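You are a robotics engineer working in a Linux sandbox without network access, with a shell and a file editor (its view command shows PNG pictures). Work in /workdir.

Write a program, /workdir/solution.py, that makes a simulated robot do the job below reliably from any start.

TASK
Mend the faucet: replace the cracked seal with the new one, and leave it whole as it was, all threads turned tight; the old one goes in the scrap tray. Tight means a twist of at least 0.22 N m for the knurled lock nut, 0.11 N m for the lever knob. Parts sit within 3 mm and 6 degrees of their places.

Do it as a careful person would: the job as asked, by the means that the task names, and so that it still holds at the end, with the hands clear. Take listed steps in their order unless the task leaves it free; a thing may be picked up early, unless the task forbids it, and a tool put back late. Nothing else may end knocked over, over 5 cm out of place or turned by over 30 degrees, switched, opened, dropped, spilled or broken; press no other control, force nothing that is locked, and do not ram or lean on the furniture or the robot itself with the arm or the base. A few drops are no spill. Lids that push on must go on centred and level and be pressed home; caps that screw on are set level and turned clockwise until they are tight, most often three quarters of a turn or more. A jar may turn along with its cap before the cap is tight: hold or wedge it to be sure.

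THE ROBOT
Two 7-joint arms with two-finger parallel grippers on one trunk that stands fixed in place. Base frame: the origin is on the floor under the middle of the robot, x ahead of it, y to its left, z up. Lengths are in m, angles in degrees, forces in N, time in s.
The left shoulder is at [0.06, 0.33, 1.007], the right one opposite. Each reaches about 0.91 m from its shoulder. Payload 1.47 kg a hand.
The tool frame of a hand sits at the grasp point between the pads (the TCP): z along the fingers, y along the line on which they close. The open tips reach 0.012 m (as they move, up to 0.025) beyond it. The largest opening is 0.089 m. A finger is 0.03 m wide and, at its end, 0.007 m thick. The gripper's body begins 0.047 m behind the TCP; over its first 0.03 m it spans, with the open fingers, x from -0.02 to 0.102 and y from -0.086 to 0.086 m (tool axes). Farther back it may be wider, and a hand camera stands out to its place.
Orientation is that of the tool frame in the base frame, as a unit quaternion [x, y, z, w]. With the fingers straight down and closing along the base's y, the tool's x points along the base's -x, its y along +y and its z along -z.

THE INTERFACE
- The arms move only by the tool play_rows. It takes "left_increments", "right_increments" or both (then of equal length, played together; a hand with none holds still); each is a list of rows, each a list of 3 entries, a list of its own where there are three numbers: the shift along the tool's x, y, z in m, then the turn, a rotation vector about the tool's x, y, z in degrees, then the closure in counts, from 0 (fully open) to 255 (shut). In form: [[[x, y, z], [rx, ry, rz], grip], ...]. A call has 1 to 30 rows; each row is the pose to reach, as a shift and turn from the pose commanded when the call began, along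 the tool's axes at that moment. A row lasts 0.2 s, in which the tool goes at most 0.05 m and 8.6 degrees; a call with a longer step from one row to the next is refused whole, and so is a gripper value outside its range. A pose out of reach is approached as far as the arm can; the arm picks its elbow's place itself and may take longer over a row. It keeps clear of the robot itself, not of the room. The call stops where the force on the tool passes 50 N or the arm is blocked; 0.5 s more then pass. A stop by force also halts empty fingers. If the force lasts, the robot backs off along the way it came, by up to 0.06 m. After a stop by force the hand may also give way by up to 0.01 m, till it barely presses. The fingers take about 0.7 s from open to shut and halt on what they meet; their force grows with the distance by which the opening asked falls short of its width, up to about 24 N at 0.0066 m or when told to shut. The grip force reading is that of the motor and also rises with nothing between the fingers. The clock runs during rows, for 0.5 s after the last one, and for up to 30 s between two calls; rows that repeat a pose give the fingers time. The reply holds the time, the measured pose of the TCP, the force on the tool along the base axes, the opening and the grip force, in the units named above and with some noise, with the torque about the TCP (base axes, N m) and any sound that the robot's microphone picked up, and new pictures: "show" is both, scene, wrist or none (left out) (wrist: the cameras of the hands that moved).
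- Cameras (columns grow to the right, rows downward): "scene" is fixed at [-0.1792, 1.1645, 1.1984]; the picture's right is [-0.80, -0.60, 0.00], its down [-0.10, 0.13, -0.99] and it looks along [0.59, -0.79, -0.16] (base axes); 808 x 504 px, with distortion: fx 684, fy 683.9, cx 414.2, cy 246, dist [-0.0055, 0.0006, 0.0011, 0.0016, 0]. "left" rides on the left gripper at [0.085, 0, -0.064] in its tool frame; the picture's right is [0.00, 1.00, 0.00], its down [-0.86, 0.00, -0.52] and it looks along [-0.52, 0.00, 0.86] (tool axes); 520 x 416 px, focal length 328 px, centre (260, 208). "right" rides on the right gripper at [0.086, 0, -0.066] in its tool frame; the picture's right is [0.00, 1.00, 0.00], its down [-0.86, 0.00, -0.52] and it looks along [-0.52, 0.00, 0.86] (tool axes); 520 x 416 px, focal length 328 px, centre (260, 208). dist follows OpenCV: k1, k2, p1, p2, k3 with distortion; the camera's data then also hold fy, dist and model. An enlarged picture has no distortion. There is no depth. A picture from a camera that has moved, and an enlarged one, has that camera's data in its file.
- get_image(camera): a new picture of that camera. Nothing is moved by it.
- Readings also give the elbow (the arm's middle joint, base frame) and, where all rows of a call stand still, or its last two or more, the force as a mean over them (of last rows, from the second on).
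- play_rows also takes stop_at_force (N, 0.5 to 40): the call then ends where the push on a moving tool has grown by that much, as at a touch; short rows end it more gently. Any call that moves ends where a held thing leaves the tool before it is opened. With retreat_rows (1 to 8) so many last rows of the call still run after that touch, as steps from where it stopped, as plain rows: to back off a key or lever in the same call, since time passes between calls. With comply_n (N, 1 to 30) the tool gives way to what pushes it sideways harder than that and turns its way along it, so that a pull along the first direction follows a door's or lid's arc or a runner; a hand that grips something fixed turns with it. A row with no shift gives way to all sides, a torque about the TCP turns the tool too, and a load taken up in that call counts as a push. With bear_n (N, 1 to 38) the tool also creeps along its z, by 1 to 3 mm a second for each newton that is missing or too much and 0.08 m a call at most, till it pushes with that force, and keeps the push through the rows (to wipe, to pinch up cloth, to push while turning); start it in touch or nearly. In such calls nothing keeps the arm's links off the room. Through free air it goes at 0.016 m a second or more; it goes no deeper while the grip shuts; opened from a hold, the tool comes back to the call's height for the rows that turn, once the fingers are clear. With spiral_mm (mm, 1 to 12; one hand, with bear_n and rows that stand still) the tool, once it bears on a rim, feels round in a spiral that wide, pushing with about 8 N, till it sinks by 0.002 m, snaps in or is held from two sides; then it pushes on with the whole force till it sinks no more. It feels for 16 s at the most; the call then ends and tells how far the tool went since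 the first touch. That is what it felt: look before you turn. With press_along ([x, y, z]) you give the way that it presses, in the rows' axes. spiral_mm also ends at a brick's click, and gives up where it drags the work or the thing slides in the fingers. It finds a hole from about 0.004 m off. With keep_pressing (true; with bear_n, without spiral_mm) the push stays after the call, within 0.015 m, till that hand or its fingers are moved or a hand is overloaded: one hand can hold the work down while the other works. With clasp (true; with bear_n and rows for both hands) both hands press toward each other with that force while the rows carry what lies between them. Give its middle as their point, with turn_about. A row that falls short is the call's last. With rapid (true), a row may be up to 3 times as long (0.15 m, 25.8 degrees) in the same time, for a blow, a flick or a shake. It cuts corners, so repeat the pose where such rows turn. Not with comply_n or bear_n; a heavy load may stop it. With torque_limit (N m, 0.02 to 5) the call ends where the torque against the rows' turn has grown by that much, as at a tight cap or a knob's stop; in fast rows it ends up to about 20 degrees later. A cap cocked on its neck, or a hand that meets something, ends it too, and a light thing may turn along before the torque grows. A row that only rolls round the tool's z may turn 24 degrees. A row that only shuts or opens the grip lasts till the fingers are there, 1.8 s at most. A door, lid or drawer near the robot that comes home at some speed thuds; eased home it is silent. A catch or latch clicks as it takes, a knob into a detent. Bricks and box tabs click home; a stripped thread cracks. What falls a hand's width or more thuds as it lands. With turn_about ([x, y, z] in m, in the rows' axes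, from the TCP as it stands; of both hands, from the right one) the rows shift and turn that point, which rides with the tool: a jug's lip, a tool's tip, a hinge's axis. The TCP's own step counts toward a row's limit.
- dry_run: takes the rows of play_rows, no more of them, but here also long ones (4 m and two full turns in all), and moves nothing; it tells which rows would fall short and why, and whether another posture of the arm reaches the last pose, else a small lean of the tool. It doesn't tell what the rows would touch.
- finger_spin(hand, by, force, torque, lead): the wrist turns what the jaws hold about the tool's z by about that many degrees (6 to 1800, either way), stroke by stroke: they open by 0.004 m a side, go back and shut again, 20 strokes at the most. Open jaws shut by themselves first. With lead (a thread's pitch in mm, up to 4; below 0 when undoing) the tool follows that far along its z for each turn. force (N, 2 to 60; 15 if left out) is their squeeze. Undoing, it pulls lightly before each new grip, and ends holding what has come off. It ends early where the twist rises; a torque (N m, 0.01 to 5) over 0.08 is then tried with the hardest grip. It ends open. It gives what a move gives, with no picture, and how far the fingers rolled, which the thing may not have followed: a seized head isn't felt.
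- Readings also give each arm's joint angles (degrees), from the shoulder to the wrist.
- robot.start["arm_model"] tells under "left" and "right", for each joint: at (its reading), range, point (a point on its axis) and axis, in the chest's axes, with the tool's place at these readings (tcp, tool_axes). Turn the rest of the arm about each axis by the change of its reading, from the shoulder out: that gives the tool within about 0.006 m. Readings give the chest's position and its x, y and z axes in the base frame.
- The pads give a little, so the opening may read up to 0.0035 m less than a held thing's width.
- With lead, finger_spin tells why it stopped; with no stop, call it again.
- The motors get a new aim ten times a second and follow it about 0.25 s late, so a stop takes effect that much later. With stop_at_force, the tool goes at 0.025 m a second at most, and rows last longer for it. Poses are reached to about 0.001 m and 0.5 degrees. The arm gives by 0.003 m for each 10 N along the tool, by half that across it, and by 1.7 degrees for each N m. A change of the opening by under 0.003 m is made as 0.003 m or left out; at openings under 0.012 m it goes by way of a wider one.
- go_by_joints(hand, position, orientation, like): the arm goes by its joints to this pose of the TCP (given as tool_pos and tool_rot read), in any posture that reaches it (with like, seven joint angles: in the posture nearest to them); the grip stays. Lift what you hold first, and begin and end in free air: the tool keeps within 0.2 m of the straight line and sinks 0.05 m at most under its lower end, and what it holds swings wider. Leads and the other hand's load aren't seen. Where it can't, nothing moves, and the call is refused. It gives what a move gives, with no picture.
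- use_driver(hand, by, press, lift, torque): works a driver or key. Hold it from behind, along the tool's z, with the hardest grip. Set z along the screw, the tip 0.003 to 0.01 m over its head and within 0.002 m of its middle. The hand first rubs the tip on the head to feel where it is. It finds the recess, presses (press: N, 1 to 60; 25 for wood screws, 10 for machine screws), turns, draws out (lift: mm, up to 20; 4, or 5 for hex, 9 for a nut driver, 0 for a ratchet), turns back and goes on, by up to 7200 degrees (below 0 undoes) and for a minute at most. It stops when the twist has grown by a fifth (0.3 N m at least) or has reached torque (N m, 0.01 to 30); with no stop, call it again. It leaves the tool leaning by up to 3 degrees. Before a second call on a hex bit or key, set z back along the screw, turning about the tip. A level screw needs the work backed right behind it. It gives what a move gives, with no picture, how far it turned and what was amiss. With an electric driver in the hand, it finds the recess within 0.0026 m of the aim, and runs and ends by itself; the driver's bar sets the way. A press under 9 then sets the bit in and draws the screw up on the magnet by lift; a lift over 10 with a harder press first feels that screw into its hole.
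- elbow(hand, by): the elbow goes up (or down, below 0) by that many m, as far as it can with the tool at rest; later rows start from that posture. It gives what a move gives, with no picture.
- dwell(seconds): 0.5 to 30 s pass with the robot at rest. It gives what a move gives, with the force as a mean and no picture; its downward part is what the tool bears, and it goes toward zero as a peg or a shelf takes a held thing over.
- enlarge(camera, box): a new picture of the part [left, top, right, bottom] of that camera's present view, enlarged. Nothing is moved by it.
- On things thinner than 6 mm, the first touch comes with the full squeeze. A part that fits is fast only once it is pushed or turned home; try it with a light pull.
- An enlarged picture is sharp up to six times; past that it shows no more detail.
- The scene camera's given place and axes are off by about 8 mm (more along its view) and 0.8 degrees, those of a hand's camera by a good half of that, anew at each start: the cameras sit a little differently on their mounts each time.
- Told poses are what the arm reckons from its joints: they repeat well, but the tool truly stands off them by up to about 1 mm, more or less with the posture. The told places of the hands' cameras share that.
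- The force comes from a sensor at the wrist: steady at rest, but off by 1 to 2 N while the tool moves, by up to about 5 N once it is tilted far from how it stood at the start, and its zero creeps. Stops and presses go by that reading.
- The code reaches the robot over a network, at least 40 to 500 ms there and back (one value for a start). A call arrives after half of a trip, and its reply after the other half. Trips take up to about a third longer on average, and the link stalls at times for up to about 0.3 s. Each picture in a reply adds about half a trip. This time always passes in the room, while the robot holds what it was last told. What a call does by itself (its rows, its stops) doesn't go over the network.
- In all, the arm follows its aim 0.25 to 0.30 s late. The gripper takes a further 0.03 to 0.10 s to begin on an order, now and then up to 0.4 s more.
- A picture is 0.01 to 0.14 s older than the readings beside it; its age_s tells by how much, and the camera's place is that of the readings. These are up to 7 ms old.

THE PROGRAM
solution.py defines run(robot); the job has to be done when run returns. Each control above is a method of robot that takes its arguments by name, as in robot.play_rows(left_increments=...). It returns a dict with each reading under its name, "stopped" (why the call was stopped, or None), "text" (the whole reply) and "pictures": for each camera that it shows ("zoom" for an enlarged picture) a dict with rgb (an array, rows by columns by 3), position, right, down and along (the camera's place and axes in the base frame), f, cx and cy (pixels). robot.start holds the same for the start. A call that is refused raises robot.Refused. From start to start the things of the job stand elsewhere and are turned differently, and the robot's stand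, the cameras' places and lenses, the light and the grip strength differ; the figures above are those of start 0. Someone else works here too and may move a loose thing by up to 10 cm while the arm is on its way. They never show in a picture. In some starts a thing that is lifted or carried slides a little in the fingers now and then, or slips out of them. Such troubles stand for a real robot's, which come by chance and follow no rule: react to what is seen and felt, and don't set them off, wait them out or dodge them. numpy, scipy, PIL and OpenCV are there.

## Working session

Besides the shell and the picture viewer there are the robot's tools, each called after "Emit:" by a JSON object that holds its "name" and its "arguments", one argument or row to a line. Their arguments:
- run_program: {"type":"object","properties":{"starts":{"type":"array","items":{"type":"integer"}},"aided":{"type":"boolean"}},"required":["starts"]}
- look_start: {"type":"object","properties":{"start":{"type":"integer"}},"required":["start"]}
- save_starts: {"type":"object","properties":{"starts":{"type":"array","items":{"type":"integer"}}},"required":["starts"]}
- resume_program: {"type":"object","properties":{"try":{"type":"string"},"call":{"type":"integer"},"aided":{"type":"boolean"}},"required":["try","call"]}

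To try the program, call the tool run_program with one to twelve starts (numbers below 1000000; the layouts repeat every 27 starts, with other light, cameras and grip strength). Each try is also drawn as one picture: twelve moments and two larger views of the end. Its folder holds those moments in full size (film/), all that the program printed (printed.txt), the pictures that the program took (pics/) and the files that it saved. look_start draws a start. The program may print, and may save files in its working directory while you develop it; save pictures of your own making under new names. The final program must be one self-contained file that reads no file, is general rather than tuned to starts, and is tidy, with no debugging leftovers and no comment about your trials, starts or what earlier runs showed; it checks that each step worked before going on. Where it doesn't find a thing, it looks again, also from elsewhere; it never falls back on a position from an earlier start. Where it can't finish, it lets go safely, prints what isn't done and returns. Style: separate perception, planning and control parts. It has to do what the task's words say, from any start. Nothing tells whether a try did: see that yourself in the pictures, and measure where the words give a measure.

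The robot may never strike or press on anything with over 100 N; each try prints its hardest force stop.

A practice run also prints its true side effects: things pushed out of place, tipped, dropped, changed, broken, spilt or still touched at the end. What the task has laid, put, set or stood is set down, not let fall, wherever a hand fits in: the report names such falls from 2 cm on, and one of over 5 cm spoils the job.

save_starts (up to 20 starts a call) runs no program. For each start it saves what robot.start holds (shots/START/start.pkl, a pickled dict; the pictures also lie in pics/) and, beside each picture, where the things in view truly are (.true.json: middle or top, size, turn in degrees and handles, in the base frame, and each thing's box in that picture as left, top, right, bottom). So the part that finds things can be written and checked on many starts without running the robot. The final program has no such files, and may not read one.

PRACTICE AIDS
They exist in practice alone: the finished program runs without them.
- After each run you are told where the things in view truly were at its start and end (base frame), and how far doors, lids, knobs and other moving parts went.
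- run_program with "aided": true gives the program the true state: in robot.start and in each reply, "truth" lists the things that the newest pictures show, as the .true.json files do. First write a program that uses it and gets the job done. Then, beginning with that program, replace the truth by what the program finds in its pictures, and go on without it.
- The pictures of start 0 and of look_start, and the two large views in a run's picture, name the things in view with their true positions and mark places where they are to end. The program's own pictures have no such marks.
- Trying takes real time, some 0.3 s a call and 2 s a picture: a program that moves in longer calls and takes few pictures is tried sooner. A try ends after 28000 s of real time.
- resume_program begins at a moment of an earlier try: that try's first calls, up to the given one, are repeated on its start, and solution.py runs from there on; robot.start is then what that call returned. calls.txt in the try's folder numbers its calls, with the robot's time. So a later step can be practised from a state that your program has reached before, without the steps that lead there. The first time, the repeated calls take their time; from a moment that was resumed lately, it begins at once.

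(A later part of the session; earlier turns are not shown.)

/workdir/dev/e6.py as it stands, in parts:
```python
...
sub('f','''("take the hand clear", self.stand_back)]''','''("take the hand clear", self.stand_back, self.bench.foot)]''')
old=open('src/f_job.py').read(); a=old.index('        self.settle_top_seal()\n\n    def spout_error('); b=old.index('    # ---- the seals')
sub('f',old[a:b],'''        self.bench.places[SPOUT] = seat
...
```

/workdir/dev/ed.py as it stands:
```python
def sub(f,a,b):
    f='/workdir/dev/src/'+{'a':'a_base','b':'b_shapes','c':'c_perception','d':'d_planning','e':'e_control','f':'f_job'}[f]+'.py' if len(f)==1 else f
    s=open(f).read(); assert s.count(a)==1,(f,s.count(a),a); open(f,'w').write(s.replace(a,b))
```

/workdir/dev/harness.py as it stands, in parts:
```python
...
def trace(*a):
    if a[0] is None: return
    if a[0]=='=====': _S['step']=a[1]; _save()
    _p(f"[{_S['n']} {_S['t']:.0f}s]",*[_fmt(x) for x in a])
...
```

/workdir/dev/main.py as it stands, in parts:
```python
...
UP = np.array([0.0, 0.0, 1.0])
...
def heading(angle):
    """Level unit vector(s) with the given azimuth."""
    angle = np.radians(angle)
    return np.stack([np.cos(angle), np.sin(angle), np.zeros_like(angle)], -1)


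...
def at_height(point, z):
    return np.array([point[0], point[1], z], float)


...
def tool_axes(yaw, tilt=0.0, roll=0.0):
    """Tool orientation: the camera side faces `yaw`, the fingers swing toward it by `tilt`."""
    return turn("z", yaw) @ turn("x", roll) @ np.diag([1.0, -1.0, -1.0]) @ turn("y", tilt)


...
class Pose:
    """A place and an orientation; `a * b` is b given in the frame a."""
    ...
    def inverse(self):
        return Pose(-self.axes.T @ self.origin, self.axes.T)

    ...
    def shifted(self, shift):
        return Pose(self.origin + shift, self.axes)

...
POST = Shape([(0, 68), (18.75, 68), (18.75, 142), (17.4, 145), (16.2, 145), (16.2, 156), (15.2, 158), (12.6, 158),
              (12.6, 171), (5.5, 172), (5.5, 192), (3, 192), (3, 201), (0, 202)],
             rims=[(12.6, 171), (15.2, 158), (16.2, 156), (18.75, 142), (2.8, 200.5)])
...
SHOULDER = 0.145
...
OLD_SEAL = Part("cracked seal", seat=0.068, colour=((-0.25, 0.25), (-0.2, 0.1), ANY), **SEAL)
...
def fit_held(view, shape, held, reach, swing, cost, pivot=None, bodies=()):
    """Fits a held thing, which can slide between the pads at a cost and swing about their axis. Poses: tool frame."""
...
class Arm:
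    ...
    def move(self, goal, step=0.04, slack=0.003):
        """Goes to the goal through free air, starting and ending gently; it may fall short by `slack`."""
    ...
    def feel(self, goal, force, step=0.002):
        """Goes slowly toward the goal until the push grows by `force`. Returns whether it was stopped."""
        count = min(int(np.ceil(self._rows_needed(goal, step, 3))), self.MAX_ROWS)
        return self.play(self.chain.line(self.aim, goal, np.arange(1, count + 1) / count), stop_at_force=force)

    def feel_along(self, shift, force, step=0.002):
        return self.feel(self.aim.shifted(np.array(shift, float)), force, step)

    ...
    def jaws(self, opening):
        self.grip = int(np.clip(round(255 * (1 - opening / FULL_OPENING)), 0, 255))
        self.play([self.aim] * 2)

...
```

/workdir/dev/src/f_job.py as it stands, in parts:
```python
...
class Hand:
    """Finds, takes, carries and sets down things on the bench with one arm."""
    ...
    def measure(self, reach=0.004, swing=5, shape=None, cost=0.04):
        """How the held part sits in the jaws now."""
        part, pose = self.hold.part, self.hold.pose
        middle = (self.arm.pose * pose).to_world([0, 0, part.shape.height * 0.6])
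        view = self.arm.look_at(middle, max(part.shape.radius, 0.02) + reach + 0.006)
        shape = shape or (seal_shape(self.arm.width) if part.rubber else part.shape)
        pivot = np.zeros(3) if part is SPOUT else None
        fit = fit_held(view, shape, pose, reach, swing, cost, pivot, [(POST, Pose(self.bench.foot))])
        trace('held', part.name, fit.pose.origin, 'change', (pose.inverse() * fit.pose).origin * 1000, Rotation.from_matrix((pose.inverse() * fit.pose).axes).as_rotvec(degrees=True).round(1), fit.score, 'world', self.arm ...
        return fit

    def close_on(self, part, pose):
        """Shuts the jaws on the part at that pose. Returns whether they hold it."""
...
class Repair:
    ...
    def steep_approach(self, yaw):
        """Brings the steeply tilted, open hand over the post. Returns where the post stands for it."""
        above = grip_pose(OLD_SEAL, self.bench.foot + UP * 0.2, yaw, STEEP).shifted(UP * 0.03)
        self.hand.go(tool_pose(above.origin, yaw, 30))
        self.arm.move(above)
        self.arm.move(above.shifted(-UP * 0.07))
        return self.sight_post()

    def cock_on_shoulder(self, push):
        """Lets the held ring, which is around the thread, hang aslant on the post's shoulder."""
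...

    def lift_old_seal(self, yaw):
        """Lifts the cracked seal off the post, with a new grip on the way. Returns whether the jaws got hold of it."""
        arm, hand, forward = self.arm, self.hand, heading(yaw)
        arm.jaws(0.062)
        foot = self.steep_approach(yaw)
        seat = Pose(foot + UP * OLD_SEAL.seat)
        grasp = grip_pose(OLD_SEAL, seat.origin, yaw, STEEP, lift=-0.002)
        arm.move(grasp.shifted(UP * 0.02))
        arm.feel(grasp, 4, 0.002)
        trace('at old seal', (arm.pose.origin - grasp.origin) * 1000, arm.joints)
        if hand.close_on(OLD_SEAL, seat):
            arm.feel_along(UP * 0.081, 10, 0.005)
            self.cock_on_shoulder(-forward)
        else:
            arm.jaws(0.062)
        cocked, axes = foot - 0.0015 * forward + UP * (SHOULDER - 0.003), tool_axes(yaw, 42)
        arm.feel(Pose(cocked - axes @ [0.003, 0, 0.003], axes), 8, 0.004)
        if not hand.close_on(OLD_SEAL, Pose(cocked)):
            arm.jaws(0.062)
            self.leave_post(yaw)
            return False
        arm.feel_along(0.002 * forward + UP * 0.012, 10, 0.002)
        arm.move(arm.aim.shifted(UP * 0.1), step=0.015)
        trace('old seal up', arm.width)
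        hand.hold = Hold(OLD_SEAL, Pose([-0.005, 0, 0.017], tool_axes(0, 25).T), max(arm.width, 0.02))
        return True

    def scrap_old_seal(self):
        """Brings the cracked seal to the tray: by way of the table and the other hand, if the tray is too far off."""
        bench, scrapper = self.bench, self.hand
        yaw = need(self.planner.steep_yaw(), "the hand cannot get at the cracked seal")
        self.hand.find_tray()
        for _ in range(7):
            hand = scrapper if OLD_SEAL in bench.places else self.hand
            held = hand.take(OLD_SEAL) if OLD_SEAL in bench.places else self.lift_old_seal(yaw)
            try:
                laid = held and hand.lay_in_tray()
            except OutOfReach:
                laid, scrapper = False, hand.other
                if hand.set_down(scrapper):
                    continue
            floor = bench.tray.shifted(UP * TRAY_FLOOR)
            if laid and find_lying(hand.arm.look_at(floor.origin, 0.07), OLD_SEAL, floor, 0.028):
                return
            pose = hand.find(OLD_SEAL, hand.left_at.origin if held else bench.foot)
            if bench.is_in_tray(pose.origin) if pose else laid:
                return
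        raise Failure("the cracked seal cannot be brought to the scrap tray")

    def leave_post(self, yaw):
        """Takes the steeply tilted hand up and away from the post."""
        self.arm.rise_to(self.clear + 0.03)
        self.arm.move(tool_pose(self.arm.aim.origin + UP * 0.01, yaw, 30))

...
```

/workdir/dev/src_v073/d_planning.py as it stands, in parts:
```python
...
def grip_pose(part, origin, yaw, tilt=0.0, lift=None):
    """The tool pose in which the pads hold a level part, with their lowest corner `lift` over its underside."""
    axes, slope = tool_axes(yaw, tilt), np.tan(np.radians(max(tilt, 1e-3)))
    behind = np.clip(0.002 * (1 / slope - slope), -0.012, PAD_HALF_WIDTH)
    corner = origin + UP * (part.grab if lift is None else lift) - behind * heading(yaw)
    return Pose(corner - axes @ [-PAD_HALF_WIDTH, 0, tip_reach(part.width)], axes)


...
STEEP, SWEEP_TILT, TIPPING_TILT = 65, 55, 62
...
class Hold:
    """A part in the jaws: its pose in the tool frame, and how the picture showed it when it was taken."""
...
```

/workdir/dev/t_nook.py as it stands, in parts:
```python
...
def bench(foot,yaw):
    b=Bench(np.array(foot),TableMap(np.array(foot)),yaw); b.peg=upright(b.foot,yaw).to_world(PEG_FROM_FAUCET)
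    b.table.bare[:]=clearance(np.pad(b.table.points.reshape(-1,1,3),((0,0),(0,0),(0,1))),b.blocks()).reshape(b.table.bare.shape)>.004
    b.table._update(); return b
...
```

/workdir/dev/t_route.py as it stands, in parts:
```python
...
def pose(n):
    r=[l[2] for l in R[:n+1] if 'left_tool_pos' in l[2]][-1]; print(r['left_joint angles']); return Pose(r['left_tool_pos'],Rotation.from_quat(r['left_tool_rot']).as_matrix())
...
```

```bash
cd /workdir/dev && cat > p75.py <<'EOF'
from ed import sub
s=open('src/f_job.py').read()
a=s.index('    def lift_old_seal(self, yaw):'); b=s.index('    def scrap_old_seal(self):')
s=s[:a]+'''    def hang_old_seal(self, foot, yaw):
        """Lifts the cracked seal from its seat and hangs it on the post's shoulder. Returns whether it was there."""
        arm, seat = self.arm, Pose(foot + UP * OLD_SEAL.seat)
        grasp = grip_pose(OLD_SEAL, seat.origin, yaw, STEEP, lift=-0.002)
        arm.move(Pose(at_height(grasp.origin, arm.aim.origin[2]), grasp.axes))
        arm.move(grasp.shifted(UP * 0.02))
        arm.feel(grasp, 4, 0.002)
        trace('at old seal', (arm.pose.origin - grasp.origin) * 1000, arm.joints)
        if not self.hand.close_on(OLD_SEAL, seat):
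            arm.jaws(0.062)
            return False
        arm.feel_along(UP * 0.081, 10, 0.005)
        self.cock_on_shoulder(-heading(yaw))
        return True

    def lift_old_seal(self, yaw):
        """Lifts the cracked seal off the post, with a new grip on the way. Returns whether the jaws got hold of it."""
        arm, hand, forward = self.arm, self.hand, heading(yaw)
        arm.jaws(0.062)
        foot = self.steep_approach(yaw)
        cocked, axes = foot - 0.0015 * forward + UP * (SHOULDER - 0.003), tool_axes(yaw, 42)
        for _ in range(4):
            was_seated = self.hang_old_seal(foot, yaw)
            arm.feel(Pose(cocked - axes @ [0.003, 0, 0.003], axes), 8, 0.004)
            if hand.close_on(OLD_SEAL, Pose(cocked)):
                arm.feel_along(0.002 * forward + UP * 0.012, 10, 0.002)
                arm.move(arm.aim.shifted(UP * 0.1), step=0.015)
                trace('old seal up', arm.width)
                hand.hold = Hold(OLD_SEAL, Pose([-0.005, 0, 0.017], tool_axes(0, 25).T), max(arm.width, 0.02))
                return True
            arm.jaws(0.062)
            if not was_seated:
                break
        self.leave_post(yaw)
        return False

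'''+s[b:]
open('src/f_job.py','w').write(s)
sub('f','''        fit = fit_held(view, shape, pose, reach, swing, cost, pivot, [(POST, Pose(self.bench.foot))])
        trace('held', part.name, fit.pose.origin, 'change', (pose.inverse() * fit.pose).origin * 1000, Rotation.from_matrix((pose.inverse() * fit.pose).axes).as_rotvec(degrees=True).round(1), fit.score, 'world', self.arm.pose * fit.pose)
        return fit
''','''        return fit_held(view, shape, pose, reach, swing, cost, pivot, [(POST, Pose(self.bench.foot))])
''')
EOF
PYTHONPATH=. python3 p75.py
cat >> harness.py <<'EOF'
_measure=Hand.measure
def _m(s,*a,**k):
    fit=_measure(s,*a,**k); pose=s.hold.pose
    trace('held', s.hold.part.name, fit.pose.origin, 'change', (pose.inverse() * fit.pose).origin * 1000, Rotation.from_matrix((pose.inverse() * fit.pose).axes).as_rotvec(degrees=True).round(1), fit.score, 'world', s.arm.pose * fit.pose)
    return fit
Hand.measure=_m
EOF
python3 build.py; sed -n 1,419p src/d_planning.py
```

```text
lines 2475
# =============================================================================
# Planning
# =============================================================================

class Chain:
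    """Kinematics of one arm, for many poses at once."""

    def __init__(self, model, chest):
        self.rest = np.array(model["at"], float)
        self.limits = np.array(model["range"], float)
        self.points = chest.to_world(model["point"])
        self.directions = unit(model["axis"]) @ chest.axes.T
        self.tcp = chest.to_world(model["tcp"])
        self.axes = chest.axes @ Rotation.from_matrix(np.array(model["tool_axes"]).T).as_matrix()
        self.shoulder = self.points[0]
        self.sense = np.sign(self.directions[0, 2])

    def waiting_pose(self):
        """Where the hand is out of the other one's way."""
        side = np.sign(self.shoulder[1])
        return tool_pose(self.shoulder + [0.36, 0.25 * side, 0.12], 35 * side)

    def forward(self, joints):
        rotation, shift = np.tile(np.eye(3), (len(joints), 1, 1)), np.zeros((len(joints), 3))
        points, directions = [], []
        for i in range(7):
            point, direction = rotation @ self.points[i] + shift, rotation @ self.directions[i]
            step = Rotation.from_rotvec(direction * (joints[:, [i]] - self.rest[i]), degrees=True).as_matrix()
            rotation, shift = step @ rotation, np.einsum("nij,nj->ni", step, shift - point) + point
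            points.append(point)
            directions.append(direction)
        return rotation @ self.tcp + shift, rotation @ self.axes, np.stack(points, 1), np.stack(directions, 1)

    def forearm(self, joints):
        """Balls (x, y, z, radius) around the forearm and the wrist's housing."""
        _, _, points, directions = self.forward(joints)
        wrist, back, across = points[:, 5], unit(points[:, 3] - points[:, 5]), directions[:, 5]
        balls = [(length, 0, 0.05) for length in np.arange(0, 0.3, 0.05)]
        balls += [(length, side, 0.04) for length in (0, 0.05) for side in (-0.05, 0.05)]
        return np.stack([np.c_[wrist + length * back + side * across, np.full(len(joints), radius)]
                         for length, side, radius in balls], 1)

    def outward(self, point):
        """Azimuth of a point as seen from the shoulder."""
        return azimuth(point - self.shoulder)

    def unwound(self, pose):
        """The pose's angles, with the yaw counted the way the wrist can turn to it."""
        angles, outward = tool_angles(pose.axes), self.outward(pose.origin)
        angles[0] = outward + wrap(angles[0] - outward)
        return angles

    def line(self, begin, end, shares):
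        """Poses on the straight way from one pose to another."""
        first, last = self.unwound(begin), self.unwound(end)
        return [Pose(begin.origin + share * (end.origin - begin.origin), tool_axes(*(first + share * (last - first))))
                for share in shares]

    def solve(self, poses):
        """Elbow-up joint angles for each pose, and how many degrees each keeps from trouble (below 0: no use)."""
        origins, axes = np.array([p.origin for p in poses]), np.array([p.axes for p in poses])
        joints = np.array([[self.sense * self.outward(p.origin), 30, 0, 80, 0, 70,
                            self.sense * (self.outward(p.origin) - self.unwound(p)[0])] for p in poses])
        weights = np.array([1, 1, 0.02, 1, 1, 1, 1])
        for _ in range(40):
            tcp, now, points, directions = self.forward(joints)
            error = np.c_[origins - tcp, 0.3 * Rotation.from_matrix(axes @ now.transpose(0, 2, 1)).as_rotvec()]
            jacobian = np.concatenate([np.cross(directions, tcp[:, None] - points), 0.3 * directions], 2)
            jacobian = jacobian.transpose(0, 2, 1) * weights
            pull = np.linalg.solve(jacobian @ jacobian.transpose(0, 2, 1) + 2e-4 * np.eye(6), error[..., None])
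            step = np.degrees(np.einsum("nji,nj->ni", jacobian, pull[..., 0])) * weights
            joints += step * np.minimum(1, 20 / (np.abs(step).max(1, keepdims=True) + 1e-9))
        margin = np.minimum(joints - self.limits[:, 0], self.limits[:, 1] - joints).min(1) - 15
        margin = np.min([margin, joints[:, 5] - 20, joints[:, 3] - 29], axis=0)
        return joints, np.where(np.linalg.norm(error, axis=1) < 5e-4, margin, -99.0)


@dataclass
class Bench:
    """What is known of the work place. `foot` is the point of the table under the faucet's post."""
    foot: np.ndarray
    table: TableMap
    yaw: float = 0.0
    lever_yaw: float = 0.0
    spout_yaw: float = 0.0
    peg: np.ndarray = None
    tray: Pose = None
    places: dict = field(default_factory=dict)

    def on_post(self, height, yaw=0.0):
        return upright(self.foot + UP * height, yaw)

    def is_at_post(self, point):
        return span(point, self.foot) < 0.035

    def is_in_tray(self, point):
        return self.tray is not None and np.abs(self.tray.to_local(point)[:2]).max() < 0.05

    def seat(self, part):
        return self.on_post(part.seat, {LEVER: self.lever_yaw, SPOUT: self.spout_yaw}.get(part, 0.0))

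    def blocks(self, skip=None):
        """What the hand has to keep off: rows of x, y, yaw, half length, half width, rounding and top."""
        faucet = upright(self.foot, self.yaw)
        boxes = [(faucet, 0, 0, 0.075, 0.055, 0, SLAB_TOP), (faucet, 0, 0, 0, 0, 0.019, POST_TOP),
                 (faucet, 0.052, 0, 0.017, 0.078, 0, 0.036), (faucet, -0.052, 0, 0.017, 0.078, 0, 0.036)]
        if self.peg is not None and skip != "peg":
            peg = upright(self.peg, self.yaw)
            boxes += [(peg, 0, 0, 0.035, 0.035, 0, PEG_FOOT), (peg, 0, 0, 0, 0, 0.019, PEG_TOP)]
        if self.tray is not None and skip != "tray":
            boxes += [(self.tray * upright([0, 0, 0], side), 0.053, 0, 0, 0.053, 0.003, TRAY_RIM)
                      for side in range(0, 360, 90)]
        for part, pose in self.places.items():
            if part is not skip:
                boxes.append((pose, 0, 0, 0, 0, part.shape.radius, part.shape.height))
                if part.handle:
                    boxes.append((pose, 0.05 * part.handle, 0, 0.033, 0.009, 0, 0.023))
                if part is SPOUT:
                    boxes += [(pose, d, 0, 0.01, 0, 0.012, tube_point(d)[2] + 0.015)
                              for d in np.arange(0.04, 0.19, 0.028)]
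        return np.array([[*pose.to_world([x, y, 0])[:2], pose.yaw, length, width, rounding, pose.origin[2] + top]
                         for pose, x, y, length, width, rounding, top in boxes])

    def covers(self, points, eye):
        """Whether something known stands on each point, or between it and the eye."""
        rays = points[:, None] + unit(eye - points)[:, None] * np.arange(0, 0.24, 0.008)[:, None]
        return clearance(np.pad(rays, ((0, 0), (0, 0), (0, 1))), self.blocks()) < 0.003


def clearance(balls, blocks):
    """For each set of balls (x, y, z, radius), the least distance from the blocks."""
    offset = balls[..., None, :2] - blocks[:, :2]
    along = heading(blocks[:, 2])
    local = np.stack([(offset * along[:, :2]).sum(-1), offset[..., 1] * along[:, 0] - offset[..., 0] * along[:, 1]], -1)
    beside = np.linalg.norm(np.maximum(np.abs(local) - blocks[:, 3:5], 0), axis=-1) - blocks[:, 5]
    above = balls[..., None, 2] - blocks[:, 6]
    distance = np.hypot(np.maximum(beside, 0), np.maximum(above, 0)) + np.minimum(np.maximum(beside, above), 0)
    return (distance - balls[..., None, 3]).min((-1, -2))


def crowding(gaps, wanted):
    """The cost of gaps that are smaller than wanted."""
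    return np.where(gaps > 0.001, 4 * np.maximum(0, 1 - gaps / wanted) ** 2, np.inf)


def finger_balls(opening):
    tip = tip_reach(opening)
    return np.array([(x, side * (opening / 2 + out), tip - back, radius) for side in (-1, 1) for x in (-0.011, 0, 0.011)
                     for back, out, radius in ((0.004, 0.004, 0.004), (0.012, 0.005, 0.005), (0.024, 0.007, 0.007),
                                               (0.038, 0.008, 0.009), (0.054, 0.013, 0.011))])


def body_balls(opening):
    balls = [(0, side * (0.052 + opening / 4), -0.066, 0.013) for side in (-1, 1)]
    balls += [(0, y, -0.067, 0.02) for y in (-0.035, 0, 0.035)]
    balls += [(x, y, -0.071, 0.02) for x in (0.05, 0.084) for y in (-0.012, 0.012)]
    balls += [(-0.045, y, z, 0.014) for y in (-0.008, 0.008) for z in (-0.091, -0.108)]
    balls += [(-0.005, y, -0.11, 0.042) for y in (-0.02, 0.02)]
    return np.array(balls + [(0, 0, z, 0.052) for z in (-0.16, -0.2, -0.25)])


def part_balls(part):
    """Balls around a part, in its own frame."""
    balls = [(0, 0, part.shape.height / 2, part.shape.radius + 0.002)]
    if part.handle:
        balls += [(x * part.handle, 0, 0.012, 0.014) for x in (0.035, 0.055, 0.073)]
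    if part is SPOUT:
        balls += [(*tube_point(d), 0.014) for d in np.arange(0.04, 0.18, 0.025)] + [(0.18, 0, 0.08, 0.022)]
    return np.array(balls)


def placed(balls, poses):
    return np.array([np.c_[pose.to_world(balls[:, :3]), balls[:, 3]] for pose in poses])


def grip_pose(part, origin, yaw, tilt=0.0, lift=None):
    """The tool pose in which the pads hold a level part, with their lowest corner `lift` over its underside."""
    axes, slope = tool_axes(yaw, tilt), np.tan(np.radians(max(tilt, 1e-3)))
    behind = np.clip(0.002 * (1 / slope - slope), -0.012, PAD_HALF_WIDTH)
    corner = origin + UP * (part.grab if lift is None else lift) - behind * heading(yaw)
    return Pose(corner - axes @ [-PAD_HALF_WIDTH, 0, tip_reach(part.width)], axes)


def poke_pose(point, yaw, tilt):
    """The tool pose in which the shut fingertips, or their lowest corner, stand in a ring around the point."""
    corner = PAD_HALF_WIDTH * np.sign(tilt) * (abs(tilt) > 15)
    return tool_pose(point - 0.00018 * tilt * heading(yaw), yaw, tilt) * Pose([corner, 0, -tip_reach(0)])


def swivel_grasps(pose, angle):
    """The tool poses in which the jaws lead the spout's tube round by that angle."""
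    return [pose * upright([0, 0, 0], step) * tool_pose(tube_point(0.11), 180, 22)
            for step in np.linspace(0, angle, 3 + int(abs(angle) / 1.5))]


SPOUT_HELD = tool_pose(tube_point(0.070), 180, 26).inverse()
STEEP, SWEEP_TILT, TIPPING_TILT = 65, 55, 62


@dataclass
class Hold:
    """A part in the jaws: its pose in the tool frame, and how the picture showed it when it was taken."""
    part: Part
    pose: Pose
    width: float
    seen: Fit = None

    def tool_at(self, pose):
        return pose * self.pose.inverse()


class Planner:
    """Chooses poses and ways for one arm."""

    def __init__(self, chain, camera, bench):
        self.chain, self.camera, self.bench = chain, camera, bench

    def gaps(self, poses, opening, skip=None, hold=None):
        """How far the hand, and what it holds, stays from the things on the bench in each pose."""
        blocks, body = self.bench.blocks(skip), placed(body_balls(opening), poses)
        gaps = np.min([clearance(placed(finger_balls(opening), poses), blocks), clearance(body, blocks) - 0.004,
                       (body[..., 2] - body[..., 3]).min(1) - self.bench.foot[2]], axis=0)
        if hold is not None:
            gaps = np.minimum(gaps, clearance(placed(part_balls(hold.part), [p * hold.pose for p in poses]), blocks))
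        return gaps

    def choose(self, poses, costs, gaps=None, rises=(0.0, 0.08), wanted=0.02):
        """The index of the best pose that the arm reaches, also when raised by each of the rises; or None."""
        costs = np.array(costs, float) + [abs(wrap(p.yaw - self.chain.outward(p.origin))) / 150 for p in poses]
        if gaps is not None:
            costs += crowding(gaps, wanted)
        order = [i for i in np.argsort(costs) if np.isfinite(costs[i])]
        for first in range(0, len(order), 80):
            batch = order[first:first + 80]
            joints, margins = self.chain.solve([poses[i].shifted(UP * rise) for i in batch for rise in rises])
            room = clearance(self.chain.forearm(joints), self.bench.blocks())
            margins, room, shoulder = np.reshape([margins, room, joints[:, 1]], (3, len(batch), -1)).min(2)
            total = costs[batch] + np.maximum(0, 1 - margins / 12) + 0.7 * (shoulder < 4) + crowding(room, 0.03)
            total[margins <= 0] = np.inf
            if np.isfinite(total.min()):
                return batch[total.argmin()]
        return None

    def _overhang(self, poses):
        """A cost for each pose in which the camera or the hand's back hangs low over what is not known to be bare."""
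        points = np.array([p.to_world([[0.1, 0, -0.05], [-0.055, 0, -0.1], [-0.05, 0, -0.18]]) for p in poses])
        low = np.interp(points[..., 2] - self.bench.foot[2], (0.03, 0.06, 0.1, 0.11), (3, 0.5, 0.5, 0))
        return (low * (self.bench.table.room_at(points) == 0)).sum(1)

    def _yaws(self, point, step=15):
        return self.chain.outward(point) + np.arange(-135, 136, step)

    def viewpoint(self, point, distance, slanted=False):
        """A pose from which the camera looks down on the point from about that far, straight or slanted."""
        tilts = (0, 8, 60, 45) if slanted else (31, 45, 15, 60)
        options = [(self.camera.tool_for(point, distance + more, yaw, tilt), 1.2 * rank + 15 * more)
                   for yaw in self._yaws(point, 30) for rank, tilt in enumerate(tilts)
                   for more in (0, 0.04, 0.08, 0.14)]
        poses, costs = zip(*options)
        best = self.choose(poses, costs + self._overhang(poses), self.gaps(poses, FULL_OPENING) - 0.015, rises=(0.0,))
        return None if best is None else poses[best]

    def grasp(self, part, pose, opening, blocked=()):
        """The tool pose in which to take a lying part, or None: upright if it can be, and unlike the blocked ones."""
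        if clearance(placed(part_balls(part), [pose.shifted(UP * 0.08)]), self.bench.blocks(part))[0] < -0.002:
            return None
        yaws = pose.yaw + np.array(part.sides) if part.sides else self._yaws(pose.origin)
        options = [(grip_pose(part, pose.origin, yaw, tilt), (2 + tilt / 8) * (tilt > 0) + 3 * bool(part.sides and i))
                   for i, yaw in enumerate(yaws) for tilt in (0, 8, 16, 25, 35, 45, 55, STEEP)]
        poses, costs = zip(*options)
        likeness = [sum(max(0, np.trace(p.axes.T @ other.axes) - 2) for other in blocked) for p in poses]
        costs = costs + self._overhang(poses) + 10 * np.array(likeness)
        best = self.choose(poses, costs, self.gaps(poses, opening, part), wanted=0.012)
        return None if best is None else poses[best]

    def drag(self, part, opening):
        """Where the shut fingertips go down on a hemmed-in part, and a shift that draws it into the open; or None."""
        bench, pose = self.bench, self.bench.places[part]
        shifts = np.array([length * heading(angle) for length in (0.035, 0.06) for angle in range(0, 360, 15)])
        room = np.array([clearance(placed(part_balls(part), [pose.shifted(share * shift) for shift in shifts])
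                                   * [1, 1, 0, 1], bench.blocks(part)) for share in (0, 0.2, 0.5, 1)])
        bare = bench.table.room_at(pose.origin + shifts + part.shape.radius * unit(shifts)) > 0.01
        order = [i for i in np.argsort(-room.sum(0)) if bare[i] and room[:, i].min() > min(room[0, i], 0) - 0.001]
        touches, costs = zip(*[(poke_pose(pose.origin + UP * 0.003, yaw, tilt), abs(tilt) / 30)
                               for yaw in self._yaws(pose.origin) for tilt in (0, -7, 25, -25, 35, 45, 55)])
        for shift in shifts[order[:10]]:
            halfway, ends = ([touch.shifted(share * shift) for touch in touches] for share in (0.5, 1))
            gaps = np.min([self.gaps(poses, 0, part) for poses in (touches, halfway, ends)], axis=0)
            overhang = self._overhang(touches) + self._overhang(ends)
            best = self.choose(touches, np.where(self.chain.solve(ends)[1] > 0, costs + overhang, np.inf), gaps)
            if best is not None and self.grasp(part, pose.shifted(shift), opening):
                return touches[best], shift
        return None

    def spout_aside(self, part, opening):
        """The least angle by which the spout can be swivelled so that the hand gets at a lying part, or None."""
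        places = self.bench.places
        for angle in (25, -25, 40, -40, 60, -60) if SPOUT in places else ():
            grasps, aside = swivel_grasps(places[SPOUT], angle), places[SPOUT] * upright([0, 0, 0], angle)
            room = clearance(placed(part_balls(SPOUT)[2:], [aside]), self.bench.blocks(SPOUT))[0]
            if min(room, self.gaps(grasps, 0.045, SPOUT).min()) > 0.003 and self.chain.solve(grasps)[1].min() > -10:
                then = Planner(self.chain, self.camera, replace(self.bench, places={**places, SPOUT: aside}))
                if then.grasp(part, places[part], opening) or then.drag(part, opening):
                    return angle
        return None

    def parking(self, hold, taker, keep_off=()):
        """A level pose on a bare place of the table for the held part, where the arm `taker` can take it upright."""
        bench, part = self.bench, hold.part
        spots = bench.table.points[::4, ::4].reshape(-1, 3)
        own, other = (np.linalg.norm((spots - chain.shoulder)[:, :2], axis=1) for chain in (self.chain, taker))
        spots = spots[(bench.table.room_at(spots) > part.shape.radius + 0.012) & (own > 0.42) & (own < 0.76)
                      & (other > 0.42) & (other < 0.66)]
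        balls = part_balls(part)
        around = clearance(placed(balls[:1], [Pose(spot) for spot in spots]) * [1, 1, 0, 1], bench.blocks(part))
        costs = 3 * np.maximum(0, 1 - around / 0.05) + 3 * np.maximum(0, 1 - bench.table.room_at(spots) / 0.07) \
            + 6 * np.linalg.norm(spots - bench.foot, axis=1) \
            + [9 * sum(span(spot, other) < 0.05 for other in keep_off) for spot in spots]
        options = [(pose, costs[i]) for i in np.argsort(costs)[:100] for angle in range(-105, 106, 15)
                   for pose in [upright(spots[i], self.chain.outward(spots[i]) + angle)]
                   if np.all(bench.table.room_at(pose.to_world(balls[:, :3])) > balls[:, 3] + 0.008)]
        if not options:
            return None
        poses, costs = zip(*options)
        tools = [hold.tool_at(pose) for pose in poses]
        later = [grip_pose(part, pose.origin, pose.yaw) for pose in poses]
        gaps = np.min([self.gaps(tools, hold.width + 0.02, part), self.gaps(later, part.width + 0.02, part),
                       clearance(placed(balls, poses) * [1, 1, 0, 1], bench.blocks(part)) - 0.01], axis=0)
        best = self.choose(tools, costs + self._overhang(tools), gaps, wanted=0.025)
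        return None if best is None else poses[best]

    def peg_sweep(self, hold):
        """Where the tilted hand begins and ends a sweep that draws the held part's low side over the peg; or None."""
        part, top = hold.part, self.bench.peg + UP * (PEG_TOP + hold.part.hook)
        pivot, length = hold.pose.to_world([0, 0, part.shape.height / 2]), 0.085 if part.handle else part.shape.radius
        sweeps = [[tool_pose(top + ahead * heading(yaw), yaw, SWEEP_TILT) * Pose(-pivot)
                   for ahead in (0.034 + 0.6 * length, 0.006 - length)] for yaw in self._yaws(top, 10)]
        gaps = np.minimum(*[self.gaps(poses, hold.width, "peg") for poses in zip(*sweeps)])
        ends = self.chain.solve([end for _, end in sweeps])[1]
        best = self.choose([begin for begin, _ in sweeps], np.where(ends > 0, 0, np.inf), gaps)
        return None if best is None else sweeps[best]

    def peg_pose(self):
        """How the spout is to sit on its peg: in the arm's reach, and out of the way."""
        bench, angles = self.bench, np.arange(-90, 91, 10)
        poses = [upright(bench.peg + UP * PEG_FOOT, bench.spout_yaw + angle) for angle in angles]
        tools = [pose * SPOUT_HELD.inverse() for pose in poses]
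        tubes = placed(part_balls(SPOUT)[2:], poses)
        loose = np.array([[*pose.origin[:2], 0, 0, 0, 0.09, 9] for pose in bench.places.values()
                          if not bench.is_at_post(pose.origin)] + [[*bench.foot[:2], 0, 0, 0, 0.1, 9]])
        costs = np.abs(angles) / 45 + 60 * np.maximum(0, -clearance(tubes, loose))
        gaps = np.minimum(self.gaps(tools, 0.04, SPOUT), clearance(tubes, bench.blocks(SPOUT)))
        best = self.choose(tools, costs, gaps, rises=(0.0, 0.2))
        return None if best is None else poses[best]

    def steep_yaw(self):
        """The side from which the steeply tilted hand gets at the seal's seat."""
        seat = self.bench.seat(OLD_SEAL).origin
        yaws = self._yaws(seat, 10)
        poses = [grip_pose(OLD_SEAL, seat, yaw, STEEP) for yaw in yaws]
        costs = [abs(abs(yaw - self.chain.outward(seat)) - 60) / 20 - 0.3 * np.sign(self.chain.outward(seat) - yaw)
                 * self.chain.sense for yaw in yaws]
        gaps = clearance(placed(body_balls(0.06)[-5:], poses), self.bench.blocks(OLD_SEAL))
        best = self.choose(poses, costs, gaps, rises=(0.0, 0.08, 0.17))
        return None if best is None else yaws[best]

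    def over_tray(self, hold):
        """The tool pose in which the held seal lies on the middle of the tray's floor, or just short of it."""
        middle, level = self.bench.tray.origin + UP * (TRAY_FLOOR + 0.006), tool_angles(hold.pose.axes.T)[1]
        options = [(tool_pose(middle - short * heading(yaw), yaw, tilt) * Pose(-hold.pose.origin),
                    abs(tilt - level) / 15 + 15 * short)
                   for yaw in self._yaws(middle, 10) for tilt in (5, 15, 25, 33, 40, 46) for short in (0, 0.008)]
        poses, costs = zip(*options)
        best = self.choose(poses, costs + self._overhang(poses), self.gaps(poses, 0.056, "tray"))
        return None if best is None else poses[best]

    def _corner(self, pose, z, pull, steepest):
        """The pose at another height, drawn toward the shoulder where it is far out, and tilted no more than that."""
        pull = np.clip(span(pose.origin, self.chain.shoulder) - 0.33, 0, pull)
        return Pose(at_height(pose.origin - pull * heading(self.chain.outward(pose.origin)), z),
                    tool_axes(*np.clip(tool_angles(pose.axes), (-180, -steepest, -90), (180, steepest, 90))))

    def route(self, begin, end, opening, hold=None):
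        """Poses by way of which the hand goes up, across and down, as low as the things on the bench allow."""
        table = self.bench.foot[2]
        lowest, low = np.maximum(sorted((begin.origin[2], end.origin[2])), table + 0.09)
        heights = [*np.arange(low, max(low, table + 0.31) + 0.001, 0.015), *np.arange(low - 0.03, lowest, -0.03)]
        best, widest = None, -np.inf
        for pull, steepest in ((0, 90), (0.06, 90), (0.12, 90), (0, 30), (0, 0), (0.08, 0), (0.16, 0), (0.24, 0)):
            for z in heights:
                corners = [self._corner(pose, z, pull, steepest) for pose in (begin, end)]
                way = self.chain.line(*corners, np.linspace(0, 1, 19))
                ramps = [ramp for pose, corner in zip((begin, end), corners) if pull or steepest < 90
                         for ramp in self.chain.line(pose, corner, (0.35, 0.7))]
                gap = self.gaps(way + ramps, opening, hold and hold.part, hold).min()
                if gap <= widest + 0.003:
                    continue
                joints, margins = self.chain.solve(way[::2])
                gap = min(gap, clearance(self.chain.forearm(joints), self.bench.blocks(hold and hold.part)).min())
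                if gap > widest + 0.003 and margins.min() > -3:
                    best, widest = corners, gap
                    if gap > 0.015:
                        return [*best, end]
            if widest > 0.004:
                break
        return None if best is None or widest < -0.002 else [*best, end]

    def sloped(self, route, hold):
        """The route with its last corner moved back, so that the load comes down as soon as there is room."""
        first, second, end = route
        for corner in self.chain.line(first, second, (0.2, 0.3, 0.4, 0.55, 0.7)):
            way = self.chain.line(corner, end, np.linspace(0, 1, 17))
            joints, margins = self.chain.solve(way[::2])
            room = clearance(self.chain.forearm(joints), self.bench.blocks(hold.part)).min()
            if min(self.gaps(way, hold.width, hold.part, hold).min(), room) > 0.015 and margins.min() > 0:
                return [first, corner, end]
        return route
```

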